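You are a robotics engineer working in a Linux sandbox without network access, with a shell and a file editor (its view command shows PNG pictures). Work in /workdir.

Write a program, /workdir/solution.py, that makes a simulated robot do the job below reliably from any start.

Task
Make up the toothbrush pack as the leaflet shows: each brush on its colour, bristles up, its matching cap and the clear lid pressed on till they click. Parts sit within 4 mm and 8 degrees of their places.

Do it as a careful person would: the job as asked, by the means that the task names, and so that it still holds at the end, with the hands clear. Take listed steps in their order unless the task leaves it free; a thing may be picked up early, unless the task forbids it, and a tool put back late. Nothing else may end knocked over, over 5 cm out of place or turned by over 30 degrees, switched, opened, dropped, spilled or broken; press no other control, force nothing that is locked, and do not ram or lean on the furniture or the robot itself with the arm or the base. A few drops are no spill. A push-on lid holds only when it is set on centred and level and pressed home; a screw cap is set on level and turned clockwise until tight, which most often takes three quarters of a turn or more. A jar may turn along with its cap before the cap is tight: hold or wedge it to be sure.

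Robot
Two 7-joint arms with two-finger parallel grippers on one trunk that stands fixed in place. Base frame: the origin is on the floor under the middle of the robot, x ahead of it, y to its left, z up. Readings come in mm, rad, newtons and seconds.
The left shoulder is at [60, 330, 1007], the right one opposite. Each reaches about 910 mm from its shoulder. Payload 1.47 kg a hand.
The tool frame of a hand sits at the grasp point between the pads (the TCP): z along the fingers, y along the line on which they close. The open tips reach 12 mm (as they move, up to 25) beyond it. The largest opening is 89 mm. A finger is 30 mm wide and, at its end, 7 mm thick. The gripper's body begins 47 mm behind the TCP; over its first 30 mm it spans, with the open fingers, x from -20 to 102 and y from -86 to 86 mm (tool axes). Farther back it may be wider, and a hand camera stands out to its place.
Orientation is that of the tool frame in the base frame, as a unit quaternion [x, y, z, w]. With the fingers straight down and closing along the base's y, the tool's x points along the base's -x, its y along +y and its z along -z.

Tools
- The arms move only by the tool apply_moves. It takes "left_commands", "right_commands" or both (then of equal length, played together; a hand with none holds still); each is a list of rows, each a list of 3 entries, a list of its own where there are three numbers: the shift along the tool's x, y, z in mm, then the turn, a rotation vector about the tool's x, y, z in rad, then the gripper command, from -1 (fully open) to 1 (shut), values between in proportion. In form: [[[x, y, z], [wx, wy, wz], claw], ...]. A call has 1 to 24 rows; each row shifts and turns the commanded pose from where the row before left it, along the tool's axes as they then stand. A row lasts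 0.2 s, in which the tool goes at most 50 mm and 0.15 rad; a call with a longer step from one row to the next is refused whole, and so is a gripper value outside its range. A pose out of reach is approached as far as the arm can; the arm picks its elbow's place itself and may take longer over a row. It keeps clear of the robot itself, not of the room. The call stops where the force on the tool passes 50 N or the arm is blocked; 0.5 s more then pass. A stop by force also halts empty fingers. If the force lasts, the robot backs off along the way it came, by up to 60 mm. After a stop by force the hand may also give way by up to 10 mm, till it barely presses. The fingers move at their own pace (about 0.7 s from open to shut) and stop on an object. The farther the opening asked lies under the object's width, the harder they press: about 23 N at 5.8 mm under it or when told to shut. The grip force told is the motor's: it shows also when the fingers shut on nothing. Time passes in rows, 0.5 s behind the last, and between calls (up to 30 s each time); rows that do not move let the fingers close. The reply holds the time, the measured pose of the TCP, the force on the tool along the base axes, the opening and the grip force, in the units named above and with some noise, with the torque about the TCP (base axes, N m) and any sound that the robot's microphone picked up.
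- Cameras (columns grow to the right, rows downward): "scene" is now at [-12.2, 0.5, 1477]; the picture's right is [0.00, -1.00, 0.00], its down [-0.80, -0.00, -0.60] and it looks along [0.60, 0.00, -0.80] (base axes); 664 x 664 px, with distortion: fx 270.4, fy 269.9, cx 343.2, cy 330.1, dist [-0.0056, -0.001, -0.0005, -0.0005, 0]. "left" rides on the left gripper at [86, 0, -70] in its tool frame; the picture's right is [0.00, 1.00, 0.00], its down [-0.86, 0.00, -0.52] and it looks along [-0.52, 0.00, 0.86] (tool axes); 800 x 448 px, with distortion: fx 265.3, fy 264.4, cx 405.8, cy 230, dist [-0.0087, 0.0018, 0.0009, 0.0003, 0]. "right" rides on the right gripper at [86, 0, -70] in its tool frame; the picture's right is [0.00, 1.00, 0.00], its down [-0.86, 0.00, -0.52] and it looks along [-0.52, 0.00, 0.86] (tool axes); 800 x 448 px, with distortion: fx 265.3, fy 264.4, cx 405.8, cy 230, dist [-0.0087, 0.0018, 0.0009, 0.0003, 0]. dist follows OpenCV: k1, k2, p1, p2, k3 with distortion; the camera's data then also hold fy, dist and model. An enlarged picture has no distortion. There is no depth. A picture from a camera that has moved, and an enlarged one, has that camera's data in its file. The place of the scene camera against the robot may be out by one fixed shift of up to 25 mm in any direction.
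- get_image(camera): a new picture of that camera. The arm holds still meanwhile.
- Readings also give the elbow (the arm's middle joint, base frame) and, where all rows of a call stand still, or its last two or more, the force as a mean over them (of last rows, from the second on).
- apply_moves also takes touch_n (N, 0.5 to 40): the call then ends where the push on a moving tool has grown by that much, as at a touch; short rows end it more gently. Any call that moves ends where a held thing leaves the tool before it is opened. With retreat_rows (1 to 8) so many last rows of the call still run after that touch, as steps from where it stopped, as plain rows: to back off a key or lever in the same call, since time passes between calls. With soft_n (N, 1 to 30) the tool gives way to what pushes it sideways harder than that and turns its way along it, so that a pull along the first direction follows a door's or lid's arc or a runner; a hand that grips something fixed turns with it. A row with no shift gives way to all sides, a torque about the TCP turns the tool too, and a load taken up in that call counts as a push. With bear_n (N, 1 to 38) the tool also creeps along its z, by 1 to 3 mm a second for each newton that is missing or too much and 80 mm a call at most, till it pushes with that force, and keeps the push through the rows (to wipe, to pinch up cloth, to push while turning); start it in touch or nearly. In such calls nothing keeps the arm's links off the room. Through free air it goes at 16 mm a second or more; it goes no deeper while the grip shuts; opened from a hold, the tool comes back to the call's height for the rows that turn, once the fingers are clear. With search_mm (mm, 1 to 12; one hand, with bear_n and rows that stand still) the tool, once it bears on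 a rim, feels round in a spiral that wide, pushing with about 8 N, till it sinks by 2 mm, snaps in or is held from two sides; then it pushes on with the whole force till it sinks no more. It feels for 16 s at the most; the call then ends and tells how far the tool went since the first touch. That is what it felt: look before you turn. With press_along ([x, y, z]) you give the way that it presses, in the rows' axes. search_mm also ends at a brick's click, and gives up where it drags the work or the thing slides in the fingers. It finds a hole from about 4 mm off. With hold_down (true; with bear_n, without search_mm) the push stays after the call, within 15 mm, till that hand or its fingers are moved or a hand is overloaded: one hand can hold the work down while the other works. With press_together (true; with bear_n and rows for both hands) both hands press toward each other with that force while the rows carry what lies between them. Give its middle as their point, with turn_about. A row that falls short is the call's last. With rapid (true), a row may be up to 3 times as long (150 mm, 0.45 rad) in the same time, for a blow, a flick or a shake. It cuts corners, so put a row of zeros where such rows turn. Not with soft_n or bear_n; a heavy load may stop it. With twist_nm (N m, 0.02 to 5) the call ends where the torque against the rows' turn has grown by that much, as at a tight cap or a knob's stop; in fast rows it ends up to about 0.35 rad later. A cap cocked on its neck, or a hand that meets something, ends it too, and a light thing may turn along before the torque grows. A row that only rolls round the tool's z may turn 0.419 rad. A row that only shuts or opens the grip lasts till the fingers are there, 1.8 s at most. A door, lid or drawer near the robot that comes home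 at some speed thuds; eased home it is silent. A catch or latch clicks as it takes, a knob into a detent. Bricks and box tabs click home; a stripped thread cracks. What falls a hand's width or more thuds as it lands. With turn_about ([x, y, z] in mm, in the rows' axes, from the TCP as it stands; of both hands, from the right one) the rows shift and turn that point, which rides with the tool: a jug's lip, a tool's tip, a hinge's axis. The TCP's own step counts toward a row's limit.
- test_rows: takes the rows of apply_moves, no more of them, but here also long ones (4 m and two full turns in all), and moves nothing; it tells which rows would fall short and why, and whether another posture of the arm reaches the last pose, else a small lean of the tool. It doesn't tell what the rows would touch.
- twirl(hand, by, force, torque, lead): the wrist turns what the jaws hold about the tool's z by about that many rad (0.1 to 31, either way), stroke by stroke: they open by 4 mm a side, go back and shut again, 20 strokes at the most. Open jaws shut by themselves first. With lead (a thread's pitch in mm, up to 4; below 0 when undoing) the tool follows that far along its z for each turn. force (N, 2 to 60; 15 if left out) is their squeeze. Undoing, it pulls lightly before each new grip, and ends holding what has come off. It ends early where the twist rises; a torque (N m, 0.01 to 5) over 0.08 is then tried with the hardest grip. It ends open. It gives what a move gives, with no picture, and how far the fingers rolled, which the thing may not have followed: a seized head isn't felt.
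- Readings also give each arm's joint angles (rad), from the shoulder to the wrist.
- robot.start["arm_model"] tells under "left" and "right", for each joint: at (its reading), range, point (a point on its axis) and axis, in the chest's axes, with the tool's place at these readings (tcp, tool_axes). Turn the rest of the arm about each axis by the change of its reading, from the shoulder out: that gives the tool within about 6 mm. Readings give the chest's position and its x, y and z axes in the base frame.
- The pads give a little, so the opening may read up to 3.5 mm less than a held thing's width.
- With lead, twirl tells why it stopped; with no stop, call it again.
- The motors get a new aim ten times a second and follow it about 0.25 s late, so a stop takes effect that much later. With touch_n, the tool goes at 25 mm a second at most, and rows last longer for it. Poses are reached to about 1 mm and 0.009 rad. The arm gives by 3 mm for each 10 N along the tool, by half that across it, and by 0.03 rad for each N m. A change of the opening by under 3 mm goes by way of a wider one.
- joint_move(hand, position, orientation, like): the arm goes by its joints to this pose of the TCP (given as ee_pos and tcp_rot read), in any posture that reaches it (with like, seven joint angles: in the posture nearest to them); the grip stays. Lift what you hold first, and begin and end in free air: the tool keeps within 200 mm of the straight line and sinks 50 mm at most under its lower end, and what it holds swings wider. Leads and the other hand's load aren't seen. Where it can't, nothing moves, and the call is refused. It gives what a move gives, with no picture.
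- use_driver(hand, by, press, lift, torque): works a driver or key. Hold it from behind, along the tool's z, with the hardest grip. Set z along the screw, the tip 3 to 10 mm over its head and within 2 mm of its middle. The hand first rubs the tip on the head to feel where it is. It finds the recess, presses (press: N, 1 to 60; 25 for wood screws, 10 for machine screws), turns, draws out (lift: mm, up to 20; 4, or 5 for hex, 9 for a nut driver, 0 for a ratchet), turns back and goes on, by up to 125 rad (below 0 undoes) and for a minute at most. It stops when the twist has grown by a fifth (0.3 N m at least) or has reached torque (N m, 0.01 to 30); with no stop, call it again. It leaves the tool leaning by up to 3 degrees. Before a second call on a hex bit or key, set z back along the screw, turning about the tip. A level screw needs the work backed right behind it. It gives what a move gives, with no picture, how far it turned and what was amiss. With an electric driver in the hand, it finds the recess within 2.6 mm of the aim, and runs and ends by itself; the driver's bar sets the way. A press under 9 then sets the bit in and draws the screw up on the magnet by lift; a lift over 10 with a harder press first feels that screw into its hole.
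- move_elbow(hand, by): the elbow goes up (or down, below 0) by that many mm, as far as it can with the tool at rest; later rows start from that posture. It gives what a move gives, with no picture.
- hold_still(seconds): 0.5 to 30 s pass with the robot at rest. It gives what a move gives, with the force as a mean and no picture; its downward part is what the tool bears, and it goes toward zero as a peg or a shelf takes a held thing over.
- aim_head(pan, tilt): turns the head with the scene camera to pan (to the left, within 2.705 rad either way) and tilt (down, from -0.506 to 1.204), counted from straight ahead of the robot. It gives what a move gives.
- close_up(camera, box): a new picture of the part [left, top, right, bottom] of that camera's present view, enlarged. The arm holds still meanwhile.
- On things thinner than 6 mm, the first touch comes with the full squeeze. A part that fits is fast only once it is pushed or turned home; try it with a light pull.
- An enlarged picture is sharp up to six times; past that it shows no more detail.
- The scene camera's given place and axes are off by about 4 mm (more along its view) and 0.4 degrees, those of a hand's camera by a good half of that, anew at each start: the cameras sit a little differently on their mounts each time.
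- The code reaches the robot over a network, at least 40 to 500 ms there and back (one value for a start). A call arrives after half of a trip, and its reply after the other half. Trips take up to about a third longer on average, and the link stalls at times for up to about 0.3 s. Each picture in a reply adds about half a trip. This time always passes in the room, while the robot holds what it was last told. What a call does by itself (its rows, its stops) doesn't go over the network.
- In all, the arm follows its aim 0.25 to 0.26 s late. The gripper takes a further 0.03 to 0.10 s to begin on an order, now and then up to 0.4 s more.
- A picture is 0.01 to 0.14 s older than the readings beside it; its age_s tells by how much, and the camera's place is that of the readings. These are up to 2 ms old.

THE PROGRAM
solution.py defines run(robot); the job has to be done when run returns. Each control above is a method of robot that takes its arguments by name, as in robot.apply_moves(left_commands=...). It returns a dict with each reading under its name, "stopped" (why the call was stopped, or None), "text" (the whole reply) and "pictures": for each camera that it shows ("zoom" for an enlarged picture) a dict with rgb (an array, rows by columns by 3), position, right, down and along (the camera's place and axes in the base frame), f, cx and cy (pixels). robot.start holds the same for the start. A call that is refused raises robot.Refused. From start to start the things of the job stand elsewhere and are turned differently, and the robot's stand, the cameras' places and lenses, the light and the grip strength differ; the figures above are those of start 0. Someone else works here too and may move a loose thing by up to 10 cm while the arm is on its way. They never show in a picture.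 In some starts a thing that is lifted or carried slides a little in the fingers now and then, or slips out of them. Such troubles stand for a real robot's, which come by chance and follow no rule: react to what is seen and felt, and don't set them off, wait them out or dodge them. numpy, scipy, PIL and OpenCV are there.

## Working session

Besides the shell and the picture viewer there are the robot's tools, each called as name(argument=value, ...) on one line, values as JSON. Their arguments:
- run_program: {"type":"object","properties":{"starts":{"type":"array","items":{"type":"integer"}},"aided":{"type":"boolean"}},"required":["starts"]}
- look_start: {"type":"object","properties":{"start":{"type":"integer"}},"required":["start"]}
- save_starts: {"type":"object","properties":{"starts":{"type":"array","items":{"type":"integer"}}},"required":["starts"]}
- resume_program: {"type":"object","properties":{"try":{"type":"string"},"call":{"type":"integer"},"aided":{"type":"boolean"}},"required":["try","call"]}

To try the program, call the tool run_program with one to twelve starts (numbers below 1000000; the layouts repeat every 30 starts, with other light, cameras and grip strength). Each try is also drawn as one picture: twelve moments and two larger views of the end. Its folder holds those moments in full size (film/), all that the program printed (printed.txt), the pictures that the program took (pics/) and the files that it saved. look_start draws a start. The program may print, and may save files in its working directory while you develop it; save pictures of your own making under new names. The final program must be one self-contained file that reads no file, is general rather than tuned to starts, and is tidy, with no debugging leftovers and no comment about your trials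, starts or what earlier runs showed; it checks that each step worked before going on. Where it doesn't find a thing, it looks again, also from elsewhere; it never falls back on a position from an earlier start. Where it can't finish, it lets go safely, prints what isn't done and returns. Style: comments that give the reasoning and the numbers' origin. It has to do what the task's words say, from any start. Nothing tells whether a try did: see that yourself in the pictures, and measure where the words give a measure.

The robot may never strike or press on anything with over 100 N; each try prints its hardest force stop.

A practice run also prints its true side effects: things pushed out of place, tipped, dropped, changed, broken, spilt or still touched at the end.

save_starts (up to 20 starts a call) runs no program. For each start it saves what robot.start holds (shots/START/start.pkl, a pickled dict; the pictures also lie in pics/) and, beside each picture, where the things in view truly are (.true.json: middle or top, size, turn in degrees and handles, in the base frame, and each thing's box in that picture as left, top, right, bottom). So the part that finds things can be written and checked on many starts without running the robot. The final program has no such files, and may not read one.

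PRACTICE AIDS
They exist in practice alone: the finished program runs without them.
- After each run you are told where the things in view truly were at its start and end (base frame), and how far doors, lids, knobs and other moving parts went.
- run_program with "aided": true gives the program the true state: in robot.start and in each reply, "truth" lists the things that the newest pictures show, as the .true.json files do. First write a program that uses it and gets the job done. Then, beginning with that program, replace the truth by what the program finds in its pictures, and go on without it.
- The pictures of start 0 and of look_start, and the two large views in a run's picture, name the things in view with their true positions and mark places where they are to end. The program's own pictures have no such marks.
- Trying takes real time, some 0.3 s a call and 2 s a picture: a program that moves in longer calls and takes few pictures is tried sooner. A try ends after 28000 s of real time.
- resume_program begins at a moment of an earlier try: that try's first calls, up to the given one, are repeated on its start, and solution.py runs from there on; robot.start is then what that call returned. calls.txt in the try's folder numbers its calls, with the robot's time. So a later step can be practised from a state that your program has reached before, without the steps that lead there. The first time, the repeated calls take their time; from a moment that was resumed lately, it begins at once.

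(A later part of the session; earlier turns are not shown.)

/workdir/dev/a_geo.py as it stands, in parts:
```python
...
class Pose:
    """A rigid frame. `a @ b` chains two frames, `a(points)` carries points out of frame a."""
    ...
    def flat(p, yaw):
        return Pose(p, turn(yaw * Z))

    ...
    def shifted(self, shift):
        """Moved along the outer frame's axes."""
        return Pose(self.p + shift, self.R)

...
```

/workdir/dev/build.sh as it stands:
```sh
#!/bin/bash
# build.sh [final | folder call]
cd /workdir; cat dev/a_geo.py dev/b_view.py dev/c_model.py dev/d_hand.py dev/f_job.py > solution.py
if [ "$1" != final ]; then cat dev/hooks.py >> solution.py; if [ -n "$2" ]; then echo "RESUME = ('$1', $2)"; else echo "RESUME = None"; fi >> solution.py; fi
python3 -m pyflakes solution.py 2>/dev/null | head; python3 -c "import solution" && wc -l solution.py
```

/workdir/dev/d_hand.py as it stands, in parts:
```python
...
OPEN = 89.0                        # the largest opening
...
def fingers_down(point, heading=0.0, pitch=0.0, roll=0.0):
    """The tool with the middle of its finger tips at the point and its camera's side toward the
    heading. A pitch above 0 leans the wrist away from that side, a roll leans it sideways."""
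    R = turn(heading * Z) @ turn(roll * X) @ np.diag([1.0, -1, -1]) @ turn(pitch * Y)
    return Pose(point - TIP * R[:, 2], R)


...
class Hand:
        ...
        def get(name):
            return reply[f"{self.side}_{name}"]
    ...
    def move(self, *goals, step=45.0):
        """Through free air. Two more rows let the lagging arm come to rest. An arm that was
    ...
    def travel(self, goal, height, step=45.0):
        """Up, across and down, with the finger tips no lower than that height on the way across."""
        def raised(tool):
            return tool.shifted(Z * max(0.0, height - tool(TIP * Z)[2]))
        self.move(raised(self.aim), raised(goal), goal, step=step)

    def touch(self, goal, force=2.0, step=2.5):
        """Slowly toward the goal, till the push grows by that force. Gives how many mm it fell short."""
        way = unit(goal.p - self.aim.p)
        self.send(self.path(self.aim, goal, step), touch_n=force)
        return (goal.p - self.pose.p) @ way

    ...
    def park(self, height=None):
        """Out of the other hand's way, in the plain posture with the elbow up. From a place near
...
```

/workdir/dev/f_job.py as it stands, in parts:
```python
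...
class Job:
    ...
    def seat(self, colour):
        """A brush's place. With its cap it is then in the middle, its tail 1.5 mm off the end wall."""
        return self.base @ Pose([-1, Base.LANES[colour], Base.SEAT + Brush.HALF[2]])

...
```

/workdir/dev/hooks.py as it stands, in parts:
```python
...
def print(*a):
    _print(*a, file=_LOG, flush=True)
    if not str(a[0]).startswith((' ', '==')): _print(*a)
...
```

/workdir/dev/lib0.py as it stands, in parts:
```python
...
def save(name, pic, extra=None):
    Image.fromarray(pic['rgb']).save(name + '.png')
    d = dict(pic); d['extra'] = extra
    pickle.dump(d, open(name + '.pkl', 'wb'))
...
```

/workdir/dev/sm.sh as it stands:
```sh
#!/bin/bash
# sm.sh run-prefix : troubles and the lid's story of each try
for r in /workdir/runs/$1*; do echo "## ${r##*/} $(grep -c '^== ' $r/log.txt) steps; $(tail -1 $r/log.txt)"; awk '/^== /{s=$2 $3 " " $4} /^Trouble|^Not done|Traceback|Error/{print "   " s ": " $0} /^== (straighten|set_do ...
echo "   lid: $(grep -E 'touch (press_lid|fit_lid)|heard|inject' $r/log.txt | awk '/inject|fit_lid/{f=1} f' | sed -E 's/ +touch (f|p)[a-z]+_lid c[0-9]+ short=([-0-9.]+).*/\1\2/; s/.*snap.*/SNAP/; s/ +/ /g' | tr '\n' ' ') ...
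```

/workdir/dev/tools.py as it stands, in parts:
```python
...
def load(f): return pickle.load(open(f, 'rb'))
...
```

run_program(starts=[68,69,70,71,72,73,74,75,76,77,78,79], aided=false)

```text
start 68: the program ran to its end; ended at 631 s after 279 calls; force stops 0; side effects: none; picture: runs/041_start68/film.png
truly, at the start (base frame, mm): toothbrush pack base middle [763.0, 83.0, 750.0], turned 86.0 degrees; blue toothbrush middle [714.0, 355.0, 763.0], turned -178.0 degrees; pink toothbrush middle [614.0, 352.0, 763.0], turned -178.0 degrees; green toothbrush middle [764.0, 357.0, 763.0], turned -178.0 degrees; orange toothbrush middle [664.0, 353.0, 763.0], turned -178.0 degrees; blue brush cap middle [658.0, -167.0, 754.0], turned -180.0 degrees; pink brush cap middle [758.0, -167.0, 754.0], turned 180.0 degrees; green brush cap middle [608.0, -167.0, 754.0], turned 180.0 degrees; orange brush cap middle [708.0, -167.0, 754.0], turned 180.0 degrees; pack lid middle [683.0, -284.0, 769.0], turned 0.0 degrees
truly, at the end (base frame, mm): toothbrush pack base middle [649.0, 50.0, 750.0], turned -90.0 degrees; blue toothbrush middle [603.0, 51.0, 762.0], turned -180.0 degrees; pink toothbrush middle [634.0, 51.0, 762.0], turned 180.0 degrees; green toothbrush middle [664.0, 50.0, 762.0], turned -180.0 degrees; orange toothbrush middle [696.0, 51.0, 762.0], turned -180.0 degrees; blue brush cap middle [603.0, -27.0, 756.0], turned -180.0 degrees; pink brush cap middle [634.0, -27.0, 756.0], turned 180.0 degrees; green brush cap middle [664.0, -27.0, 756.0], turned -180.0 degrees; orange brush cap middle [696.0, -27.0, 756.0], turned -180.0 degrees; pack lid middle [649.0, 50.0, 769.0], turned 90.0 degrees; toothbrush tray middle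 [689.0, 353.0, 747.0], turned -88.0 degrees; cap tray middle [683.0, -247.0, 747.0], turned -90.0 degrees
The pack is made up.
calls 279 pictures 53 clock 631.2 real 685

start 69: the program ran to its end; ended at 737 s after 300 calls; force stops 0; side effects: none; picture: runs/041_start69/film.png
truly, at the start (base frame, mm): toothbrush pack base middle [693.0, -1.0, 750.0], turned 166.0 degrees; blue toothbrush middle [694.0, 281.0, 763.0], turned -159.0 degrees; pink toothbrush middle [600.0, 245.0, 763.0], turned -159.0 degrees; green toothbrush middle [740.0, 299.0, 763.0], turned -159.0 degrees; orange toothbrush middle [647.0, 263.0, 763.0], turned -159.0 degrees; blue brush cap middle [658.0, -217.0, 754.0], turned 180.0 degrees; pink brush cap middle [758.0, -217.0, 754.0], turned 180.0 degrees; green brush cap middle [608.0, -217.0, 754.0], turned 180.0 degrees; orange brush cap middle [708.0, -217.0, 754.0], turned 180.0 degrees; pack lid middle [683.0, -334.0, 769.0], turned 0.0 degrees; toothbrush tray middle [671.0, 271.0, 747.0], turned -69.0 degrees
truly, at the end (base frame, mm): toothbrush pack base middle [639.0, -23.0, 750.0], turned -90.0 degrees; blue toothbrush middle [593.0, -24.0, 762.0], turned -180.0 degrees; pink toothbrush middle [624.0, -23.0, 762.0], turned 180.0 degrees; green toothbrush middle [655.0, -24.0, 762.0], turned -180.0 degrees; orange toothbrush middle [686.0, -23.0, 762.0], turned 180.0 degrees; blue brush cap middle [593.0, -101.0, 756.0], turned -180.0 degrees; pink brush cap middle [624.0, -101.0, 756.0], turned -180.0 degrees; green brush cap middle [655.0, -102.0, 756.0], turned -180.0 degrees; orange brush cap middle [686.0, -101.0, 756.0], turned 180.0 degrees; pack lid middle [639.0, -24.0, 771.0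], turned 90.0 degrees; toothbrush tray middle [671.0, 271.0, 747.0], turned -69.0 degrees; cap tray middle [683.0, -297.0, 747.0], turned -90.0 degrees
The pack is made up.
calls 300 pictures 53 clock 737.2 real 727

start 70: the program ran to its end; ended at 686 s after 304 calls; force stops 0; side effects: none; picture: runs/041_start70/film.png
truly, at the start (base frame, mm): toothbrush pack base middle [709.0, 73.0, 750.0], turned -135.0 degrees; blue toothbrush middle [708.0, 365.0, 763.0], turned 179.0 degrees; pink toothbrush middle [608.0, 367.0, 763.0], turned 179.0 degrees; green toothbrush middle [758.0, 364.0, 763.0], turned 179.0 degrees; orange toothbrush middle [658.0, 366.0, 763.0], turned 179.0 degrees; blue brush cap middle [658.0, -117.0, 754.0], turned -180.0 degrees; pink brush cap middle [758.0, -117.0, 754.0], turned 180.0 degrees; green brush cap middle [608.0, -117.0, 754.0], turned 180.0 degrees; orange brush cap middle [708.0, -117.0, 754.0], turned 180.0 degrees; pack lid middle [683.0, -234.0, 769.0], turned 0.0 degrees; toothbrush tray middle [683.0, 364.0, 747.0], turned -91.0 degrees
truly, at the end (base frame, mm): toothbrush pack base middle [650.0, 86.0, 750.0], turned -91.0 degrees; blue toothbrush middle [604.0, 87.0, 762.0], turned 179.0 degrees; pink toothbrush middle [635.0, 86.0, 762.0], turned 180.0 degrees; green toothbrush middle [666.0, 86.0, 762.0], turned 179.0 degrees; orange toothbrush middle [697.0, 87.0, 762.0], turned 179.0 degrees; blue brush cap middle [603.0, 9.0, 756.0], turned 179.0 degrees; pink brush cap middle [634.0, 8.0, 756.0], turned 180.0 degrees; green brush cap middle [665.0, 9.0, 756.0], turned 179.0 degrees; orange brush cap middle [696.0, 9.0, 756.0], turned 179.0 degrees; pack lid middle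 [650.0, 86.0, 769.0], turned 89.0 degrees; toothbrush tray middle [683.0, 364.0, 747.0], turned -91.0 degrees; cap tray middle [683.0, -197.0, 747.0], turned -90.0 degrees
The pack is made up.
calls 304 pictures 53 clock 686.0 real 701

start 71: the program ran to its end; ended at 683 s after 292 calls; force stops 0; side effects: none; picture: runs/041_start71/film.png
truly, at the start (base frame, mm): toothbrush pack base middle [644.0, 28.0, 750.0], turned -7.0 degrees; blue toothbrush middle [690.0, 287.0, 763.0], turned 166.0 degrees; pink toothbrush middle [593.0, 311.0, 763.0], turned 166.0 degrees; green toothbrush middle [738.0, 276.0, 763.0], turned 166.0 degrees; orange toothbrush middle [641.0, 299.0, 763.0], turned 166.0 degrees; blue brush cap middle [658.0, -217.0, 754.0], turned 180.0 degrees; pink brush cap middle [758.0, -217.0, 754.0], turned 180.0 degrees; green brush cap middle [608.0, -217.0, 754.0], turned 180.0 degrees; orange brush cap middle [708.0, -217.0, 754.0], turned 180.0 degrees; pack lid middle [683.0, -334.0, 769.0], turned 0.0 degrees; toothbrush tray middle [665.0, 292.0, 747.0], turned -104.0 degrees
truly, at the end (base frame, mm): toothbrush pack base middle [645.0, -2.0, 750.0], turned -90.0 degrees; blue toothbrush middle [599.0, -1.0, 762.0], turned -180.0 degrees; pink toothbrush middle [629.0, -2.0, 762.0], turned 180.0 degrees; green toothbrush middle [661.0, -1.0, 762.0], turned -180.0 degrees; orange toothbrush middle [691.0, 0.0, 762.0], turned 180.0 degrees; blue brush cap middle [599.0, -79.0, 756.0], turned -180.0 degrees; pink brush cap middle [629.0, -80.0, 756.0], turned 180.0 degrees; green brush cap middle [661.0, -79.0, 756.0], turned -180.0 degrees; orange brush cap middle [691.0, -78.0, 756.0], turned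 180.0 degrees; pack lid middle [645.0, -2.0, 769.0], turned 90.0 degrees; toothbrush tray middle [665.0, 292.0, 747.0], turned -104.0 degrees; cap tray middle [683.0, -297.0, 747.0], turned -90.0 degrees
The pack is made up.
calls 292 pictures 53 clock 683.3 real 713

start 72: the program ran to its end; ended at 628 s after 284 calls; force stops 0; side effects: none; picture: runs/041_start72/film.png
truly, at the start (base frame, mm): toothbrush pack base middle [687.0, 17.0, 750.0], turned 6.0 degrees; blue toothbrush middle [712.0, 346.0, 763.0], turned -176.0 degrees; pink toothbrush middle [612.0, 340.0, 763.0], turned -176.0 degrees; green toothbrush middle [762.0, 349.0, 763.0], turned -176.0 degrees; orange toothbrush middle [662.0, 343.0, 763.0], turned -176.0 degrees; blue brush cap middle [658.0, -167.0, 754.0], turned -180.0 degrees; pink brush cap middle [758.0, -167.0, 754.0], turned 180.0 degrees; green brush cap middle [608.0, -167.0, 754.0], turned 180.0 degrees; orange brush cap middle [708.0, -167.0, 754.0], turned 180.0 degrees; pack lid middle [683.0, -284.0, 769.0], turned 0.0 degrees
truly, at the end (base frame, mm): toothbrush pack base middle [649.0, 42.0, 750.0], turned -91.0 degrees; blue toothbrush middle [602.0, 42.0, 762.0], turned 179.0 degrees; pink toothbrush middle [633.0, 43.0, 762.0], turned 179.0 degrees; green toothbrush middle [665.0, 42.0, 762.0], turned 180.0 degrees; orange toothbrush middle [695.0, 42.0, 762.0], turned 179.0 degrees; blue brush cap middle [602.0, -36.0, 756.0], turned 180.0 degrees; pink brush cap middle [632.0, -35.0, 756.0], turned 179.0 degrees; green brush cap middle [664.0, -35.0, 756.0], turned 180.0 degrees; orange brush cap middle [695.0, -36.0, 756.0], turned 179.0 degrees; pack lid middle [649.0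, 42.0, 769.0], turned 89.0 degrees; toothbrush tray middle [687.0, 343.0, 747.0], turned -86.0 degrees; cap tray middle [683.0, -247.0, 747.0], turned -90.0 degrees
The pack is made up.
calls 284 pictures 53 clock 627.5 real 685

start 73: the program ran to its end; ended at 687 s after 295 calls; force stops 0; side effects: none; picture: runs/041_start73/film.png
truly, at the start (base frame, mm): toothbrush pack base middle [611.0, 39.0, 750.0], turned 25.0 degrees; blue toothbrush middle [712.0, 299.0, 763.0], turned 174.0 degrees; pink toothbrush middle [612.0, 308.0, 763.0], turned 174.0 degrees; green toothbrush middle [762.0, 294.0, 763.0], turned 174.0 degrees; orange toothbrush middle [662.0, 304.0, 763.0], turned 174.0 degrees; blue brush cap middle [658.0, -167.0, 754.0], turned 180.0 degrees; pink brush cap middle [758.0, -167.0, 754.0], turned 180.0 degrees; green brush cap middle [608.0, -167.0, 754.0], turned 180.0 degrees; orange brush cap middle [708.0, -167.0, 754.0], turned 180.0 degrees; pack lid middle [683.0, -284.0, 769.0], turned 0.0 degrees; cap tray middle [683.0, -247.0, 747.0], turned -90.0 degrees; toothbrush tray middle [687.0, 300.0, 747.0], turned -96.0 degrees
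truly, at the end (base frame, mm): toothbrush pack base middle [651.0, 26.0, 750.0], turned -90.0 degrees; blue toothbrush middle [605.0, 26.0, 762.0], turned -180.0 degrees; pink toothbrush middle [635.0, 25.0, 762.0], turned -179.0 degrees; green toothbrush middle [667.0, 26.0, 762.0], turned -179.0 degrees; orange toothbrush middle [697.0, 26.0, 762.0], turned -179.0 degrees; blue brush cap middle [605.0, -52.0, 756.0], turned -180.0 degrees; pink brush cap middle [636.0, -53.0, 756.0], turned -179.0 degrees; green brush cap middle [668.0, -52.0, 756.0], turned -179.0 degrees; orange brush cap middle [698.0, -52.0, 756.0], turned -179.0 degrees; pack lid middle [651.0, 26.0, 769.0], turned 91.0 degrees; toothbrush tray middle [687.0, 300.0, 747.0], turned -96.0 degrees; cap tray middle [683.0, -247.0, 747.0], turned -90.0 degrees
The pack is made up.
calls 295 pictures 53 clock 687.3 real 734

start 74: the program ran to its end; ended at 804 s after 328 calls; force stops 0; side effects: none; picture: runs/041_start74/film.png
truly, at the start (base frame, mm): toothbrush pack base middle [689.0, 49.0, 750.0], turned -178.0 degrees; blue toothbrush middle [753.0, 321.0, 763.0], turned -177.0 degrees; pink toothbrush middle [653.0, 315.0, 763.0], turned -177.0 degrees; green toothbrush middle [803.0, 324.0, 763.0], turned -177.0 degrees; orange toothbrush middle [703.0, 318.0, 763.0], turned -177.0 degrees; blue brush cap middle [708.0, -167.0, 754.0], turned 180.0 degrees; pink brush cap middle [808.0, -167.0, 754.0], turned 180.0 degrees; green brush cap middle [658.0, -167.0, 754.0], turned 180.0 degrees; orange brush cap middle [758.0, -167.0, 754.0], turned 180.0 degrees; pack lid middle [733.0, -284.0, 769.0], turned 0.0 degrees
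truly, at the end (base frame, mm): toothbrush pack base middle [651.0, 36.0, 750.0], turned -90.0 degrees; blue toothbrush middle [604.0, 36.0, 762.0], turned 180.0 degrees; pink toothbrush middle [635.0, 36.0, 762.0], turned 180.0 degrees; green toothbrush middle [666.0, 36.0, 762.0], turned 180.0 degrees; orange toothbrush middle [697.0, 37.0, 762.0], turned 180.0 degrees; blue brush cap middle [604.0, -42.0, 756.0], turned 180.0 degrees; pink brush cap middle [635.0, -42.0, 756.0], turned 179.0 degrees; green brush cap middle [666.0, -42.0, 756.0], turned 180.0 degrees; orange brush cap middle [697.0, -41.0, 756.0], turned 180.0 degrees; pack lid middle [651.0, 36.0, 769.0], turned 90.0 degrees; toothbrush tray middle [728.0, 318.0, 747.0], turned -87.0 degrees; cap tray middle [733.0, -247.0, 747.0], turned -90.0 degrees
Trouble: a finger landed on something at the blue cap
The pack is made up.
calls 328 pictures 59 clock 804.3 real 792

start 75: the program ran to its end; ended at 772 s after 312 calls; force stops 0; side effects: none; picture: runs/041_start75/film.png
truly, at the start (base frame, mm): toothbrush pack base middle [620.0, 110.0, 750.0], turned 78.0 degrees; blue toothbrush middle [709.0, 403.0, 763.0], turned -177.0 degrees; pink toothbrush middle [609.0, 397.0, 763.0], turned -177.0 degrees; green toothbrush middle [759.0, 405.0, 763.0], turned -177.0 degrees; orange toothbrush middle [659.0, 400.0, 763.0], turned -177.0 degrees; blue brush cap middle [659.0, -114.0, 754.0], turned 172.0 degrees; pink brush cap middle [758.0, -128.0, 754.0], turned 172.0 degrees; green brush cap middle [610.0, -107.0, 754.0], turned 172.0 degrees; orange brush cap middle [709.0, -121.0, 754.0], turned 172.0 degrees; pack lid middle [667.0, -233.0, 769.0],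 turned -8.0 degrees; toothbrush tray middle [684.0, 400.0, 747.0], turned -87.0 degrees
truly, at the end (base frame, mm): toothbrush pack base middle [653.0, 98.0, 750.0], turned -90.0 degrees; blue toothbrush middle [606.0, 98.0, 762.0], turned 180.0 degrees; pink toothbrush middle [637.0, 100.0, 762.0], turned 180.0 degrees; green toothbrush middle [668.0, 99.0, 762.0], turned 180.0 degrees; orange toothbrush middle [699.0, 98.0, 762.0], turned 180.0 degrees; blue brush cap middle [605.0, 20.0, 756.0], turned 180.0 degrees; pink brush cap middle [637.0, 22.0, 756.0], turned 180.0 degrees; green brush cap middle [667.0, 21.0, 756.0], turned 180.0 degrees; orange brush cap middle [698.0, 20.0, 756.0], turned 180.0 degrees; pack lid middle [653.0, 98.0, 769.0], turned 90.0 degrees; toothbrush tray middle [684.0, 400.0, 747.0], turned -87.0 degrees; cap tray middle [672.0, -197.0, 747.0], turned -98.0 degrees
Trouble: a finger landed on something at the pink cap
The pack is made up.
calls 312 pictures 59 clock 772.2 real 765

start 76: the program ran to its end; ended at 661 s after 300 calls; force stops 0; side effects: none; picture: runs/041_start76/film.png
truly, at the start (base frame, mm): toothbrush pack base middle [701.0, -20.0, 750.0], turned -85.0 degrees; blue toothbrush middle [710.0, 250.0, 763.0], turned 168.0 degrees; pink toothbrush middle [613.0, 271.0, 763.0], turned 168.0 degrees; green toothbrush middle [759.0, 240.0, 763.0], turned 168.0 degrees; orange toothbrush middle [661.0, 261.0, 763.0], turned 168.0 degrees; blue brush cap middle [658.0, -217.0, 754.0], turned 180.0 degrees; pink brush cap middle [758.0, -217.0, 754.0], turned 180.0 degrees; green brush cap middle [608.0, -217.0, 754.0], turned 180.0 degrees; orange brush cap middle [708.0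, -217.0, 754.0], turned 180.0 degrees; pack lid middle [683.0, -334.0, 769.0], turned 0.0 degrees; toothbrush tray middle [686.0, 254.0, 747.0], turned -102.0 degrees
truly, at the end (base frame, mm): toothbrush pack base middle [638.0, -20.0, 750.0], turned -90.0 degrees; blue toothbrush middle [592.0, -20.0, 762.0], turned -180.0 degrees; pink toothbrush middle [623.0, -19.0, 762.0], turned -180.0 degrees; green toothbrush middle [654.0, -18.0, 762.0], turned -180.0 degrees; orange toothbrush middle [685.0, -19.0, 762.0], turned -180.0 degrees; blue brush cap middle [592.0, -98.0, 756.0], turned -180.0 degrees; pink brush cap middle [623.0, -97.0, 756.0], turned -180.0 degrees; green brush cap middle [654.0, -96.0, 756.0], turned -180.0 degrees; orange brush cap middle [685.0, -97.0, 756.0], turned -180.0 degrees; pack lid middle [638.0, -20.0, 769.0], turned 90.0 degrees; cap tray middle [683.0, -297.0, 747.0], turned -90.0 degrees; toothbrush tray middle [686.0, 254.0, 747.0], turned -102.0 degrees
The pack is made up.
calls 300 pictures 54 clock 661.0 real 697

start 77: the program ran to its end; ended at 749 s after 304 calls; force stops 0; side effects: none; picture: runs/041_start77/film.png
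truly, at the start (base frame, mm): toothbrush pack base middle [694.0, -50.0, 750.0], turned 114.0 degrees; blue toothbrush middle [728.0, 229.0, 763.0], turned -179.0 degrees; pink toothbrush middle [628.0, 228.0, 763.0], turned -179.0 degrees; green toothbrush middle [778.0, 230.0, 763.0], turned -179.0 degrees; orange toothbrush middle [678.0, 229.0, 763.0], turned -179.0 degrees; blue brush cap middle [708.0, -267.0, 754.0], turned 180.0 degrees; pink brush cap middle [808.0, -267.0, 754.0], turned 180.0 degrees; green brush cap middle [658.0, -267.0, 754.0], turned 180.0 degrees; orange brush cap middle [758.0, -267.0, 754.0], turned 180.0 degrees; pack lid middle [733.0, -384.0, 769.0], turned 0.0 degrees; toothbrush tray middle [704.0, 228.0, 747.0], turned -89.0 degrees
truly, at the end (base frame, mm): toothbrush pack base middle [618.0, -60.0, 750.0], turned -90.0 degrees; blue toothbrush middle [571.0, -60.0, 762.0], turned -180.0 degrees; pink toothbrush middle [602.0, -60.0, 762.0], turned 180.0 degrees; green toothbrush middle [633.0, -60.0, 762.0], turned 180.0 degrees; orange toothbrush middle [664.0, -61.0, 762.0], turned 180.0 degrees; blue brush cap middle [571.0, -138.0, 756.0], turned -180.0 degrees; pink brush cap middle [602.0, -138.0, 756.0], turned -179.0 degrees; green brush cap middle [633.0, -138.0, 756.0], turned 180.0 degrees; orange brush cap middle [664.0, -139.0, 756.0], turned 180.0 degrees; pack lid middle [618.0, -60.0, 769.0], turned 90.0 degrees; cap tray middle [733.0, -347.0, 747.0], turned -90.0 degrees; toothbrush tray middle [704.0, 228.0, 747.0], turned -89.0 degrees
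The pack is made up.
calls 304 pictures 53 clock 749.0 real 763

start 78: the program ran to its end; ended at 678 s after 305 calls; force stops 0; side effects: none; picture: runs/041_start78/film.png
truly, at the start (base frame, mm): toothbrush pack base middle [694.0, -30.0, 750.0], turned 71.0 degrees; blue toothbrush middle [719.0, 286.0, 763.0], turned 169.0 degrees; pink toothbrush middle [620.0, 305.0, 763.0], turned 169.0 degrees; green toothbrush middle [768.0, 277.0, 763.0], turned 169.0 degrees; orange toothbrush middle [669.0, 296.0, 763.0], turned 169.0 degrees; blue brush cap middle [658.0, -217.0, 754.0], turned 180.0 degrees; pink brush cap middle [758.0, -217.0, 754.0], turned 180.0 degrees; green brush cap middle [608.0, -217.0, 754.0], turned 180.0 degrees; orange brush cap middle [708.0, -217.0, 754.0], turned 180.0 degrees; pack lid middle [683.0, -334.0, 769.0], turned 0.0 degrees; toothbrush tray middle [694.0, 290.0, 747.0], turned -101.0 degrees; cap tray middle [683.0, -297.0, 747.0], turned -90.0 degrees
truly, at the end (base frame, mm): toothbrush pack base middle [645.0, -1.0, 750.0], turned -92.0 degrees; blue toothbrush middle [598.0, 0.0, 762.0], turned 179.0 degrees; pink toothbrush middle [629.0, -1.0, 762.0], turned 179.0 degrees; green toothbrush middle [660.0, -3.0, 762.0], turned 179.0 degrees; orange toothbrush middle [691.0, -1.0, 762.0], turned 179.0 degrees; blue brush cap middle [596.0, -78.0, 756.0], turned 179.0 degrees; pink brush cap middle [627.0, -79.0, 756.0], turned 179.0 degrees; green brush cap middle [658.0, -80.0, 756.0], turned 179.0 degrees; orange brush cap middle [689.0, -79.0, 756.0], turned 179.0 degrees; pack lid middle [645.0, -1.0, 769.0], turned 88.0 degrees; cap tray middle [683.0, -297.0, 747.0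], turned -90.0 degrees; toothbrush tray middle [694.0, 290.0, 747.0], turned -101.0 degrees
The pack is made up.
calls 305 pictures 53 clock 678.1 real 730

start 79: the program ran to its end; ended at 626 s after 282 calls; force stops 0; side effects: none; picture: runs/041_start79/film.png
truly, at the start (base frame, mm): toothbrush pack base middle [637.0, -19.0, 750.0], turned -180.0 degrees; blue toothbrush middle [706.0, 295.0, 763.0], turned 166.0 degrees; pink toothbrush middle [609.0, 319.0, 763.0], turned 166.0 degrees; green toothbrush middle [754.0, 282.0, 763.0], turned 166.0 degrees; orange toothbrush middle [657.0, 307.0, 763.0], turned 166.0 degrees; blue brush cap middle [658.0, -217.0, 754.0], turned 180.0 degrees; pink brush cap middle [758.0, -217.0, 754.0], turned 180.0 degrees; green brush cap middle [608.0, -217.0, 754.0], turned 180.0 degrees; orange brush cap middle [708.0, -217.0, 754.0], turned 180.0 degrees; pack lid middle [683.0, -334.0, 769.0], turned 0.0 degrees; cap tray middle [683.0, -297.0, 747.0], turned -90.0 degrees
truly, at the end (base frame, mm): toothbrush pack base middle [650.0, 0.0, 750.0], turned -90.0 degrees; blue toothbrush middle [603.0, -1.0, 762.0], turned 180.0 degrees; pink toothbrush middle [634.0, -1.0, 762.0], turned 179.0 degrees; green toothbrush middle [665.0, 0.0, 762.0], turned 180.0 degrees; orange toothbrush middle [696.0, 0.0, 762.0], turned 180.0 degrees; blue brush cap middle [603.0, -79.0, 756.0], turned 180.0 degrees; pink brush cap middle [633.0, -79.0, 756.0], turned 179.0 degrees; green brush cap middle [665.0, -77.0, 756.0], turned 180.0 degrees; orange brush cap middle [696.0, -78.0, 756.0], turned 180.0 degrees; pack lid middle [650.0, 0.0, 769.0], turned 90.0 degrees; toothbrush tray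 middle [681.0, 299.0, 747.0], turned -104.0 degrees; cap tray middle [683.0, -297.0, 747.0], turned -90.0 degrees
The pack is made up.
calls 282 pictures 53 clock 626.5 real 675
```

```bash
cd /workdir && dev/sm.sh 041 | cut -c1-260; ls start0 start0/pics shots/0 shots/0/pics; python3 -c "
import json,glob
for f in glob.glob('shots/0/pics/*scene*.true.json'):
    for t in json.load(open(f)): print(t)
"; ls *.png | head -50; ls runs/041_start79/film runs/041_start79/pics | head -40
```

```text
## 041_start68 15 steps; calls 279 pictures 53 clock 631.2 real 685
   lid: f0.1 f6.4 p-0.4 p-0.6 SNAP p14.7 
## 041_start69 15 steps; calls 300 pictures 53 clock 737.2 real 727
   lid: f-0.1 f6.6 p0.6 p1.9 p-0.3 p0.1 p1.9 p0.0 p-0.4 p1.8 p0.6 p-0.6 SNAP p-0.4 p15.7 
## 041_start70 15 steps; calls 304 pictures 53 clock 686.0 real 701
   lid: f0.1 f7.0 p0.6 p1.9 p0.2 p1.2 p2.1 p0.7 p0.2 p1.9 p0.6 p-0.6 p0.3 SNAP p14.6 
## 041_start71 15 steps; calls 292 pictures 53 clock 683.3 real 713
   lid: f-1.5 f6.5 p0.4 p2.2 p0.4 p-0.2 p2.1 p-0.3 p-0.3 p-0.1 SNAP p14.7 
## 041_start72 15 steps; calls 284 pictures 53 clock 627.5 real 685
   lid: f-0.4 f3.5 p-0.4 p0.1 SNAP p14.4 
## 041_start73 15 steps; calls 295 pictures 53 clock 687.3 real 734
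   lid: f-0.5 f7.9 p0.4 p1.0 p0.5 p-0.5 p0.4 SNAP p14.9 
## 041_start74 16 steps; calls 328 pictures 59 clock 804.3 real 792
   fit_cap['blue'] c119: Trouble: a finger landed on something at the blue cap
   lid: f-0.2 f7.8 p0.2 p2.1 p0.3 p0.3 p2.1 p0.6 p0.1 p2.1 p-0.6 p-0.3 p0.1 SNAP p15.0 
## 041_start75 16 steps; calls 312 pictures 59 clock 772.2 real 765
   fit_cap['pink'] c161: Trouble: a finger landed on something at the pink cap
   lid: f-0.3 f13.0 p1.3 p-0.4 SNAP p14.6 
## 041_start76 15 steps; calls 300 pictures 54 clock 661.0 real 697
   lid: f0.8 f8.0 p-0.7 p2.3 p-0.1 p-0.1 p1.5 p-0.4 p0.4 p-0.6 SNAP p14.4 
## 041_start77 15 steps; calls 304 pictures 53 clock 749.0 real 763
   lid: f-0.9 f7.6 p-1.1 p2.0 p0.4 p0.3 p2.0 p0.9 p-0.6 p1.9 p1.0 p-0.2 p0.7 SNAP p14.7 
## 041_start78 15 steps; calls 305 pictures 53 clock 678.1 real 730
   lid: f0.1 f5.8 p0.2 p1.8 p0.6 p-0.3 p1.9 p-0.6 p0.0 p2.1 p0.7 p0.8 p0.4 SNAP p14.6 
## 041_start79 15 steps; calls 282 pictures 53 clock 626.5 real 675
   lid: f-0.3 f5.9 p1.4 p-0.4 SNAP p14.5 
shots/0:
pics
start.pkl

shots/0/pics:
000_left.json
000_left.png
000_left.true.json
000_right.json
000_right.png
000_right.true.json
000_scene.json
000_scene.png
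000_scene.true.json

start0:
pics

start0/pics:
000_left.json
000_left.png
000_right.json
000_right.png
000_scene.json
000_scene.png
time_s
things
all_scene.png
m1.png
m2.png
m3.png
runs/041_start79/film:
00_0s.png
01_28s.png
02_55s.png
03_93s.png
04_127s.png
05_158s.png
06_205s.png
07_257s.png
08_319s.png
09_423s.png
10_529s.png
11_626s.png

runs/041_start79/pics:
000_left.json
000_left.png
000_right.json
000_right.png
000_scene.json
000_scene.png
006_left.json
006_left.png
008_right.json
008_right.png
014_zoom.json
014_zoom.png
029_zoom.json
029_zoom.png
035_zoom.json
035_zoom.png
040_zoom.json
040_zoom.png
042_zoom.json
042_zoom.png
046_zoom.json
046_zoom.png
049_zoom.json
049_zoom.png
051_zoom.json
```

View /workdir/start0/pics/000_scene.png

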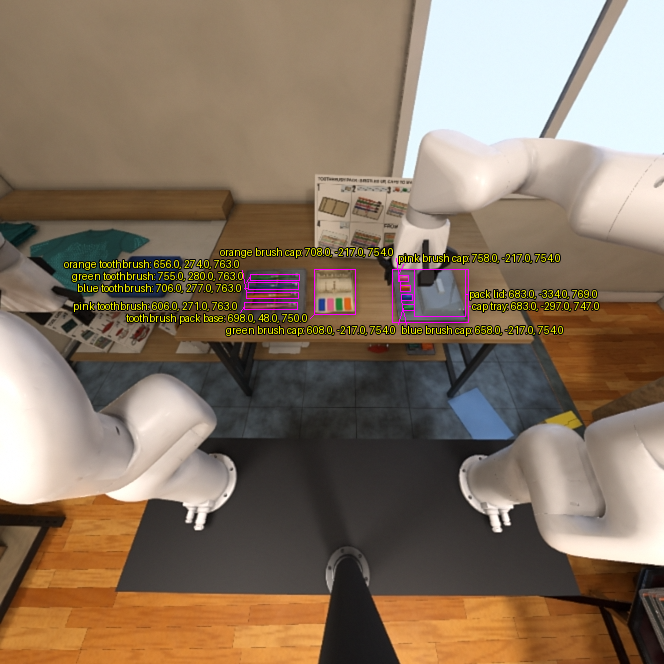

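```bash
cd /workdir && ls runs | head -20; ls runs/001*/pics runs/001*/*.png runs/002*/pics 2>/dev/null | grep -v json | head -50; ls runs/041_start79/*.pkl | tail -8
```

```text
003_start8
004_start21
005_start21
006_start2
007_start2
008_start2
009_start2
010_start2
011_start2
012_start2
013_start2
014_start2
015_start2
016_start2
017_start2
018_start0
018_start1
018_start2
018_start3
018_start4
runs/041_start79/046_l_measure_base.pkl
runs/041_start79/047_r_measure_cap.pkl
runs/041_start79/048_r_measure_cap.pkl
runs/041_start79/049_r_fit_cap.pkl
runs/041_start79/050_r_fit_cap.pkl
runs/041_start79/051_l_measure_base.pkl
runs/041_start79/052_r_measure_lid.pkl
runs/041_start79/053_l_measure_base.pkl
```

```bash
cd /workdir && ls runs/041_start79/*.st | tail -2; grep '^== fit_lid' runs/041_start79/log.txt; N=$(grep '^== fit_lid' runs/041_start79/log.txt | head -1 | sed -E 's/.* c([0-9]+) .*/\1/'); echo $N; cat dev/mk.sh; cat dev/peek.py
```

```text
runs/041_start79/state0214.st
runs/041_start79/state0246.st
== fit_lid [] c251 t=539.4
251
#!/bin/bash
# offline test: core + loader + test script
cd /workdir; cat dev/a_geo.py dev/b_view.py dev/c_model.py dev/d_hand.py $(ls dev/e_find.py dev/f_job.py 2>/dev/null) dev/ld.py $1 > dev/t.py; shift; python3 dev/t.py "$@"
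import numpy as np
from PIL import Image
def run(robot):
    ims = []
    for cam, box in (('scene', [260, 200, 440, 380]), ('left', None), ('right', None)):
        r = robot.close_up(camera=cam, box=box) if box else robot.get_image(camera=cam)
        p = r['pictures']['zoom' if box else cam]; ims.append(Image.fromarray(p['rgb']))
        for t in r.get('truth', []):
            if cam == 'right' and ('lid' in t['name'] or 'base' in t['name']): print(t['name'], t['centre'], t['yaw'], t['tilt'], t.get('foot_top_z'))
    r = robot.hold_still(seconds=0.5)
    print({k: r[k] for k in ('left_ee_pos', 'right_ee_pos', 'right_tcp_rot', 'right_finger_gap', 'right_ft_force', 'left_ft_force')})
    W = Image.new('RGB', (1600, 896)); W.paste(ims[0].resize((800, 800)), (0, 0)); W.paste(ims[1], (800, 0)); W.paste(ims[2], (800, 448)); W.save('peek.png')
```

```bash
cd /workdir && cat dev/a_geo.py dev/b_view.py dev/c_model.py dev/d_hand.py dev/f_job.py > solution.py && cat >> solution.py <<'EOF'

from PIL import Image
import pickle
def run(robot):
    s0 = pickle.load(open('/workdir/shots/19/start.pkl', 'rb'))
    robot.start.update(robot.hold_still(seconds=0.5))
    for k in ('pictures', 'arm_model'): robot.start[k] = s0[k]
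    job = Job(robot)
    for h in job.hands: h.park(job.clear + 30)
    h = job.left
    h.opening = OPEN
    # leaflet
    t = fingers_down(np.array([700., 0, 930]), 0, 1.45)
    h.move(fingers_down(np.array([600., 100, 950]), 0, 0.6)); h.move(t)
    r = robot.get_image(camera='left'); Image.fromarray(r['pictures']['left']['rgb']).save('leaf0.png')
    r = robot.close_up(camera='left', box=[200, 0, 600, 224]); Image.fromarray(r['pictures']['zoom']['rgb']).save('leaf1.png')
    # side view of the pack
    h.move(fingers_down(np.array([560., 0, 900]), 0, 0.6)); h.move(fingers_down(np.array([520., 0, 770]), 0, 1.1))
    r = robot.close_up(camera='left', box=[200, 40, 600, 264]); Image.fromarray(r['pictures']['zoom']['rgb']).save('side.png')
    for t in r.get('truth', []): print(t)
EOF
```

```text
(no output)
```

resume_program(try="041_start79", call=246, aided=true)

```text
start 79: the program ran to its end; ended at 550 s after 12 calls; force stops 0; side effects: none; picture: runs/042_start79/film.png
truly, at the start (base frame, mm): toothbrush pack base middle [637.0, -19.0, 750.0], turned -180.0 degrees; blue toothbrush middle [706.0, 295.0, 763.0], turned 166.0 degrees; pink toothbrush middle [609.0, 319.0, 763.0], turned 166.0 degrees; green toothbrush middle [754.0, 282.0, 763.0], turned 166.0 degrees; orange toothbrush middle [657.0, 307.0, 763.0], turned 166.0 degrees; blue brush cap middle [658.0, -217.0, 754.0], turned 180.0 degrees; pink brush cap middle [758.0, -217.0, 754.0], turned 180.0 degrees; green brush cap middle [608.0, -217.0, 754.0], turned 180.0 degrees; orange brush cap middle [708.0, -217.0, 754.0], turned 180.0 degrees; pack lid middle [683.0, -334.0, 769.0], turned 0.0 degrees; cap tray middle [683.0, -297.0, 747.0], turned -90.0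 degrees
truly, at the end (base frame, mm): toothbrush pack base middle [647.0, 1.0, 750.0], turned -90.0 degrees; blue toothbrush middle [600.0, 1.0, 762.0], turned 180.0 degrees; pink toothbrush middle [632.0, 0.0, 762.0], turned 179.0 degrees; green toothbrush middle [662.0, 2.0, 762.0], turned 180.0 degrees; orange toothbrush middle [693.0, 1.0, 762.0], turned 180.0 degrees; blue brush cap middle [600.0, -77.0, 756.0], turned 180.0 degrees; pink brush cap middle [630.0, -77.0, 756.0], turned 179.0 degrees; green brush cap middle [662.0, -76.0, 756.0], turned 180.0 degrees; orange brush cap middle [693.0, -76.0, 756.0], turned 180.0 degrees; pack lid middle [683.0, -334.0, 769.0], turned 0.0 degrees; cap tray middle [683.0, -297.0, 747.0], turned -90.0 degrees; toothbrush tray middle [681.0, 299.0, 747.0], turned -104.0 degrees
{'name': 'toothbrush pack base', 'centre': [647.0, 1.0, 750.0], 'size': [214.0, 146.0, 21.0], 'yaw': -90.0, 'tilt': 0, 'foot_top_z': [740.0, 761.0]}
{'name': 'blue toothbrush', 'centre': [600.0, 1.0, 762.0], 'size': [12.0, 16.0, 185.0], 'yaw': 180.0, 'tilt': 96, 'foot_top_z': [745.0, 779.0]}
{'name': 'pink toothbrush', 'centre': [632.0, 0.0, 762.0], 'size': [12.0, 16.0, 185.0], 'yaw': 179.0, 'tilt': 95, 'foot_top_z': [745.0, 779.0]}
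{'name': 'green toothbrush', 'centre': [662.0, 2.0, 762.0], 'size': [12.0, 16.0, 185.0], 'yaw': 180.0, 'tilt': 96, 'foot_top_z': [745.0, 780.0]}
{'name': 'orange toothbrush', 'centre': [693.0, 1.0, 762.0], 'size': [12.0, 16.0, 185.0], 'yaw': 180.0, 'tilt': 96, 'foot_top_z': [745.0, 779.0]}
{'name': 'blue brush cap', 'centre': [600.0, -77.0, 756.0], 'size': [16.0, 20.0, 36.0], 'yaw': 180.0, 'tilt': 96, 'foot_top_z': [744.0, 767.0]}
{'name': 'pink brush cap', 'centre': [630.0, -77.0, 756.0], 'size': [16.0, 20.0, 36.0], 'yaw': 179.0, 'tilt': 95, 'foot_top_z': [744.0, 767.0]}
{'name': 'green brush cap', 'centre': [662.0, -76.0, 756.0], 'size': [16.0, 20.0, 36.0], 'yaw': 180.0, 'tilt': 96, 'foot_top_z': [744.0, 767.0]}
{'name': 'orange brush cap', 'centre': [693.0, -76.0, 756.0], 'size': [16.0, 20.0, 36.0], 'yaw': 180.0, 'tilt': 96, 'foot_top_z': [744.0, 767.0]}
{'name': 'pack lid', 'centre': [683.0, -334.0, 769.0], 'size': [207.0, 139.0, 50.0], 'yaw': 0.0, 'tilt': 0, 'foot_top_z': [744.0, 794.0]}
{'name': 'cap tray', 'centre': [683.0, -297.0, 747.0], 'size': [240.0, 260.0, 14.0], 'yaw': -90.0, 'tilt': 0, 'foot_top_z': [740.0, 754.0]}
{'name': 'toothbrush tray', 'centre': [681.0, 299.0, 747.0], 'size': [240.0, 260.0, 15.0], 'yaw': -104.0, 'tilt': 0, 'foot_top_z': [740.0, 755.0]}
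```

```bash
cd /workdir && dev/build.sh && python3 -c "
from PIL import Image
W=Image.new('RGB',(1600,896))
for n,f in enumerate(['leaf0','leaf1','side']): W.paste(Image.open(f'runs/042_start79/{f}.png'),(n%2*800,n//2*448))
W.save('m1.png')"
```

```text
1425 solution.py
```

View /workdir/m1.png

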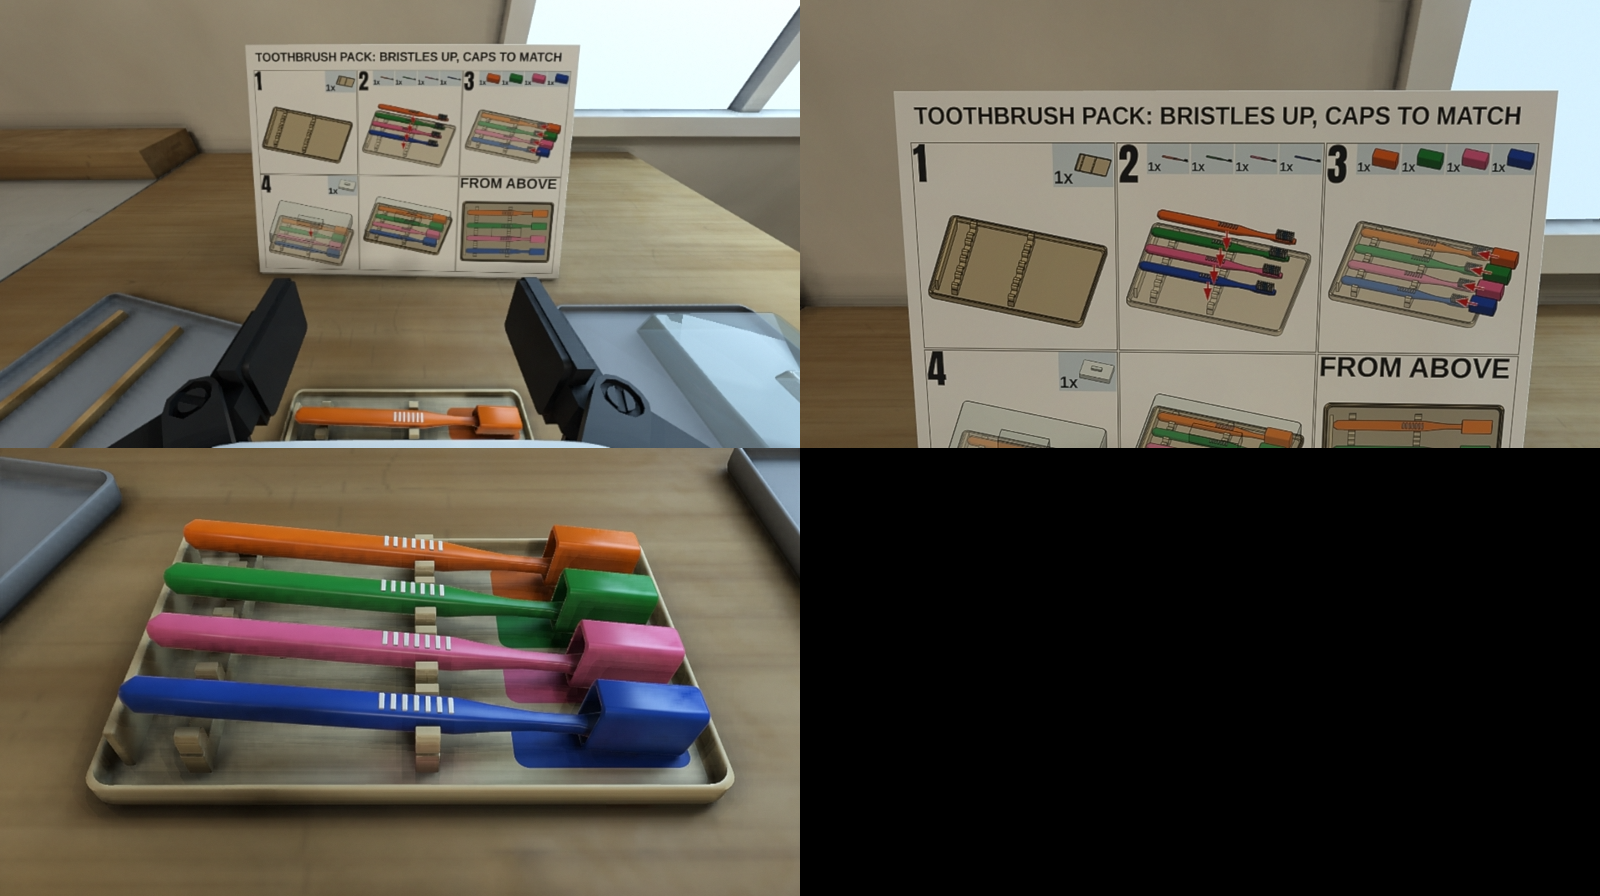

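```bash
cd /workdir && cat dev/a_geo.py dev/b_view.py dev/c_model.py dev/d_hand.py dev/f_job.py > solution.py && cat >> solution.py <<'EOF'

from PIL import Image
import pickle
def run(robot):
    s0 = pickle.load(open('/workdir/shots/19/start.pkl', 'rb'))
    robot.start.update(robot.hold_still(seconds=0.5))
    for k in ('pictures', 'arm_model'): robot.start[k] = s0[k]
    job = Job(robot)
    for h in job.hands: h.park(job.clear + 30)
    h = job.left
    job.base = Pose.flat([647, 1, 744], -np.pi / 2)
    def show(tag):
        r = robot.get_image(camera='left')
        print(tag, [(t['name'], t['centre'], t['tilt'], t['foot_top_z']) for t in r.get('truth', []) if 'green' in t['name']])
    for x, f in ((-37, 15), (-37, 30), (-15, 30), (-60, 30)):
        h.opening = 0
        tips = job.seat('green')([x, 0, 4])
        h.travel(fingers_down(tips + 20 * Z, job.base.yaw), job.clear)
        h.touch(fingers_down(tips - 15 * Z, job.base.yaw), f, 1.5)
        r = robot.hold_still(seconds=0.5)
        print(x, f, 'clicks', h.clicks, 'tips', (h.tips - tips).round(1), r['left_ft_force'])
        show(' pressed')
        h.move(h.aim.shifted(30 * Z), step=4)
        show(' released')
EOF
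```

```text
(no output)
```

resume_program(try="041_start79", call=246, aided=true)

```text
start 79: the program ran to its end; ended at 605 s after 38 calls; force stops 0; side effects: none; picture: runs/043_start79/film.png
truly, at the start (base frame, mm): toothbrush pack base middle [637.0, -19.0, 750.0], turned -180.0 degrees; blue toothbrush middle [706.0, 295.0, 763.0], turned 166.0 degrees; pink toothbrush middle [609.0, 319.0, 763.0], turned 166.0 degrees; green toothbrush middle [754.0, 282.0, 763.0], turned 166.0 degrees; orange toothbrush middle [657.0, 307.0, 763.0], turned 166.0 degrees; blue brush cap middle [658.0, -217.0, 754.0], turned 180.0 degrees; pink brush cap middle [758.0, -217.0, 754.0], turned 180.0 degrees; green brush cap middle [608.0, -217.0, 754.0], turned 180.0 degrees; orange brush cap middle [708.0, -217.0, 754.0], turned 180.0 degrees; pack lid middle [683.0, -334.0, 769.0], turned 0.0 degrees; cap tray middle [683.0, -297.0, 747.0], turned -90.0 degrees
truly, at the end (base frame, mm): toothbrush pack base middle [653.0, -1.0, 750.0], turned -90.0 degrees; blue toothbrush middle [606.0, -2.0, 762.0], turned -180.0 degrees; pink toothbrush middle [637.0, -2.0, 762.0], turned 180.0 degrees; green toothbrush middle [668.0, 0.0, 762.0], turned -180.0 degrees; orange toothbrush middle [699.0, -1.0, 762.0], turned -180.0 degrees; blue brush cap middle [607.0, -80.0, 756.0], turned -180.0 degrees; pink brush cap middle [637.0, -80.0, 756.0], turned 180.0 degrees; green brush cap middle [669.0, -77.0, 756.0], turned -180.0 degrees; orange brush cap middle [700.0, -78.0, 756.0], turned -180.0 degrees; pack lid middle [683.0, -334.0, 769.0], turned 0.0 degrees; toothbrush tray middle [681.0, 299.0, 747.0], turned -104.0 degrees;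 toothbrush pack leaflet middle [965.0, -3.0, 873.0], turned -92.0 degrees; cap tray middle [683.0, -297.0, 747.0], turned -90.0 degrees
-37 15 clicks 0 tips [ 4.1 -1.1  0.2] [-4.5, 3.2, 19.7]
 pressed [('green toothbrush', [666.0, 1.0, 761.0], 90, [753.0, 769.0]), ('green brush cap', [666.0, -77.0, 762.0], 90, [752.0, 772.0])]
 released [('green toothbrush', [664.0, 1.0, 762.0], 96, [745.0, 780.0]), ('green brush cap', [664.0, -76.0, 756.0], 96, [744.0, 767.0])]
-37 30 clicks 0 tips [ 2.3 -1.3  0.1] [-3.9, 2.0, 18.8]
 pressed [('green toothbrush', [667.0, 1.0, 761.0], 90, [753.0, 769.0]), ('green brush cap', [667.0, -77.0, 762.0], 90, [752.0, 772.0])]
 released [('green toothbrush', [666.0, 1.0, 762.0], 96, [745.0, 780.0]), ('green brush cap', [665.0, -76.0, 756.0], 96, [744.0, 767.0])]
-15 30 clicks 0 tips [ 3.4 -1.6  0.3] [-4.5, 2.3, 18.0]
 pressed [('green toothbrush', [669.0, 0.0, 761.0], 90, [753.0, 769.0]), ('green brush cap', [669.0, -78.0, 762.0], 90, [752.0, 772.0])]
 released [('green toothbrush', [667.0, 0.0, 762.0], 96, [745.0, 780.0]), ('green brush cap', [667.0, -77.0, 756.0], 96, [744.0, 767.0])]
-60 30 clicks 0 tips [ 3.5 -1.2  0.3] [-2.6, 0.7, 18.8]
 pressed [('green toothbrush', [670.0, 0.0, 761.0], 90, [753.0, 769.0]), ('green brush cap', [670.0, -78.0, 762.0], 90, [752.0, 772.0])]
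 released [('green toothbrush', [668.0, 0.0, 762.0], 96, [745.0, 780.0]), ('green brush cap', [669.0, -77.0, 756.0], 96, [744.0, 767.0])]
```

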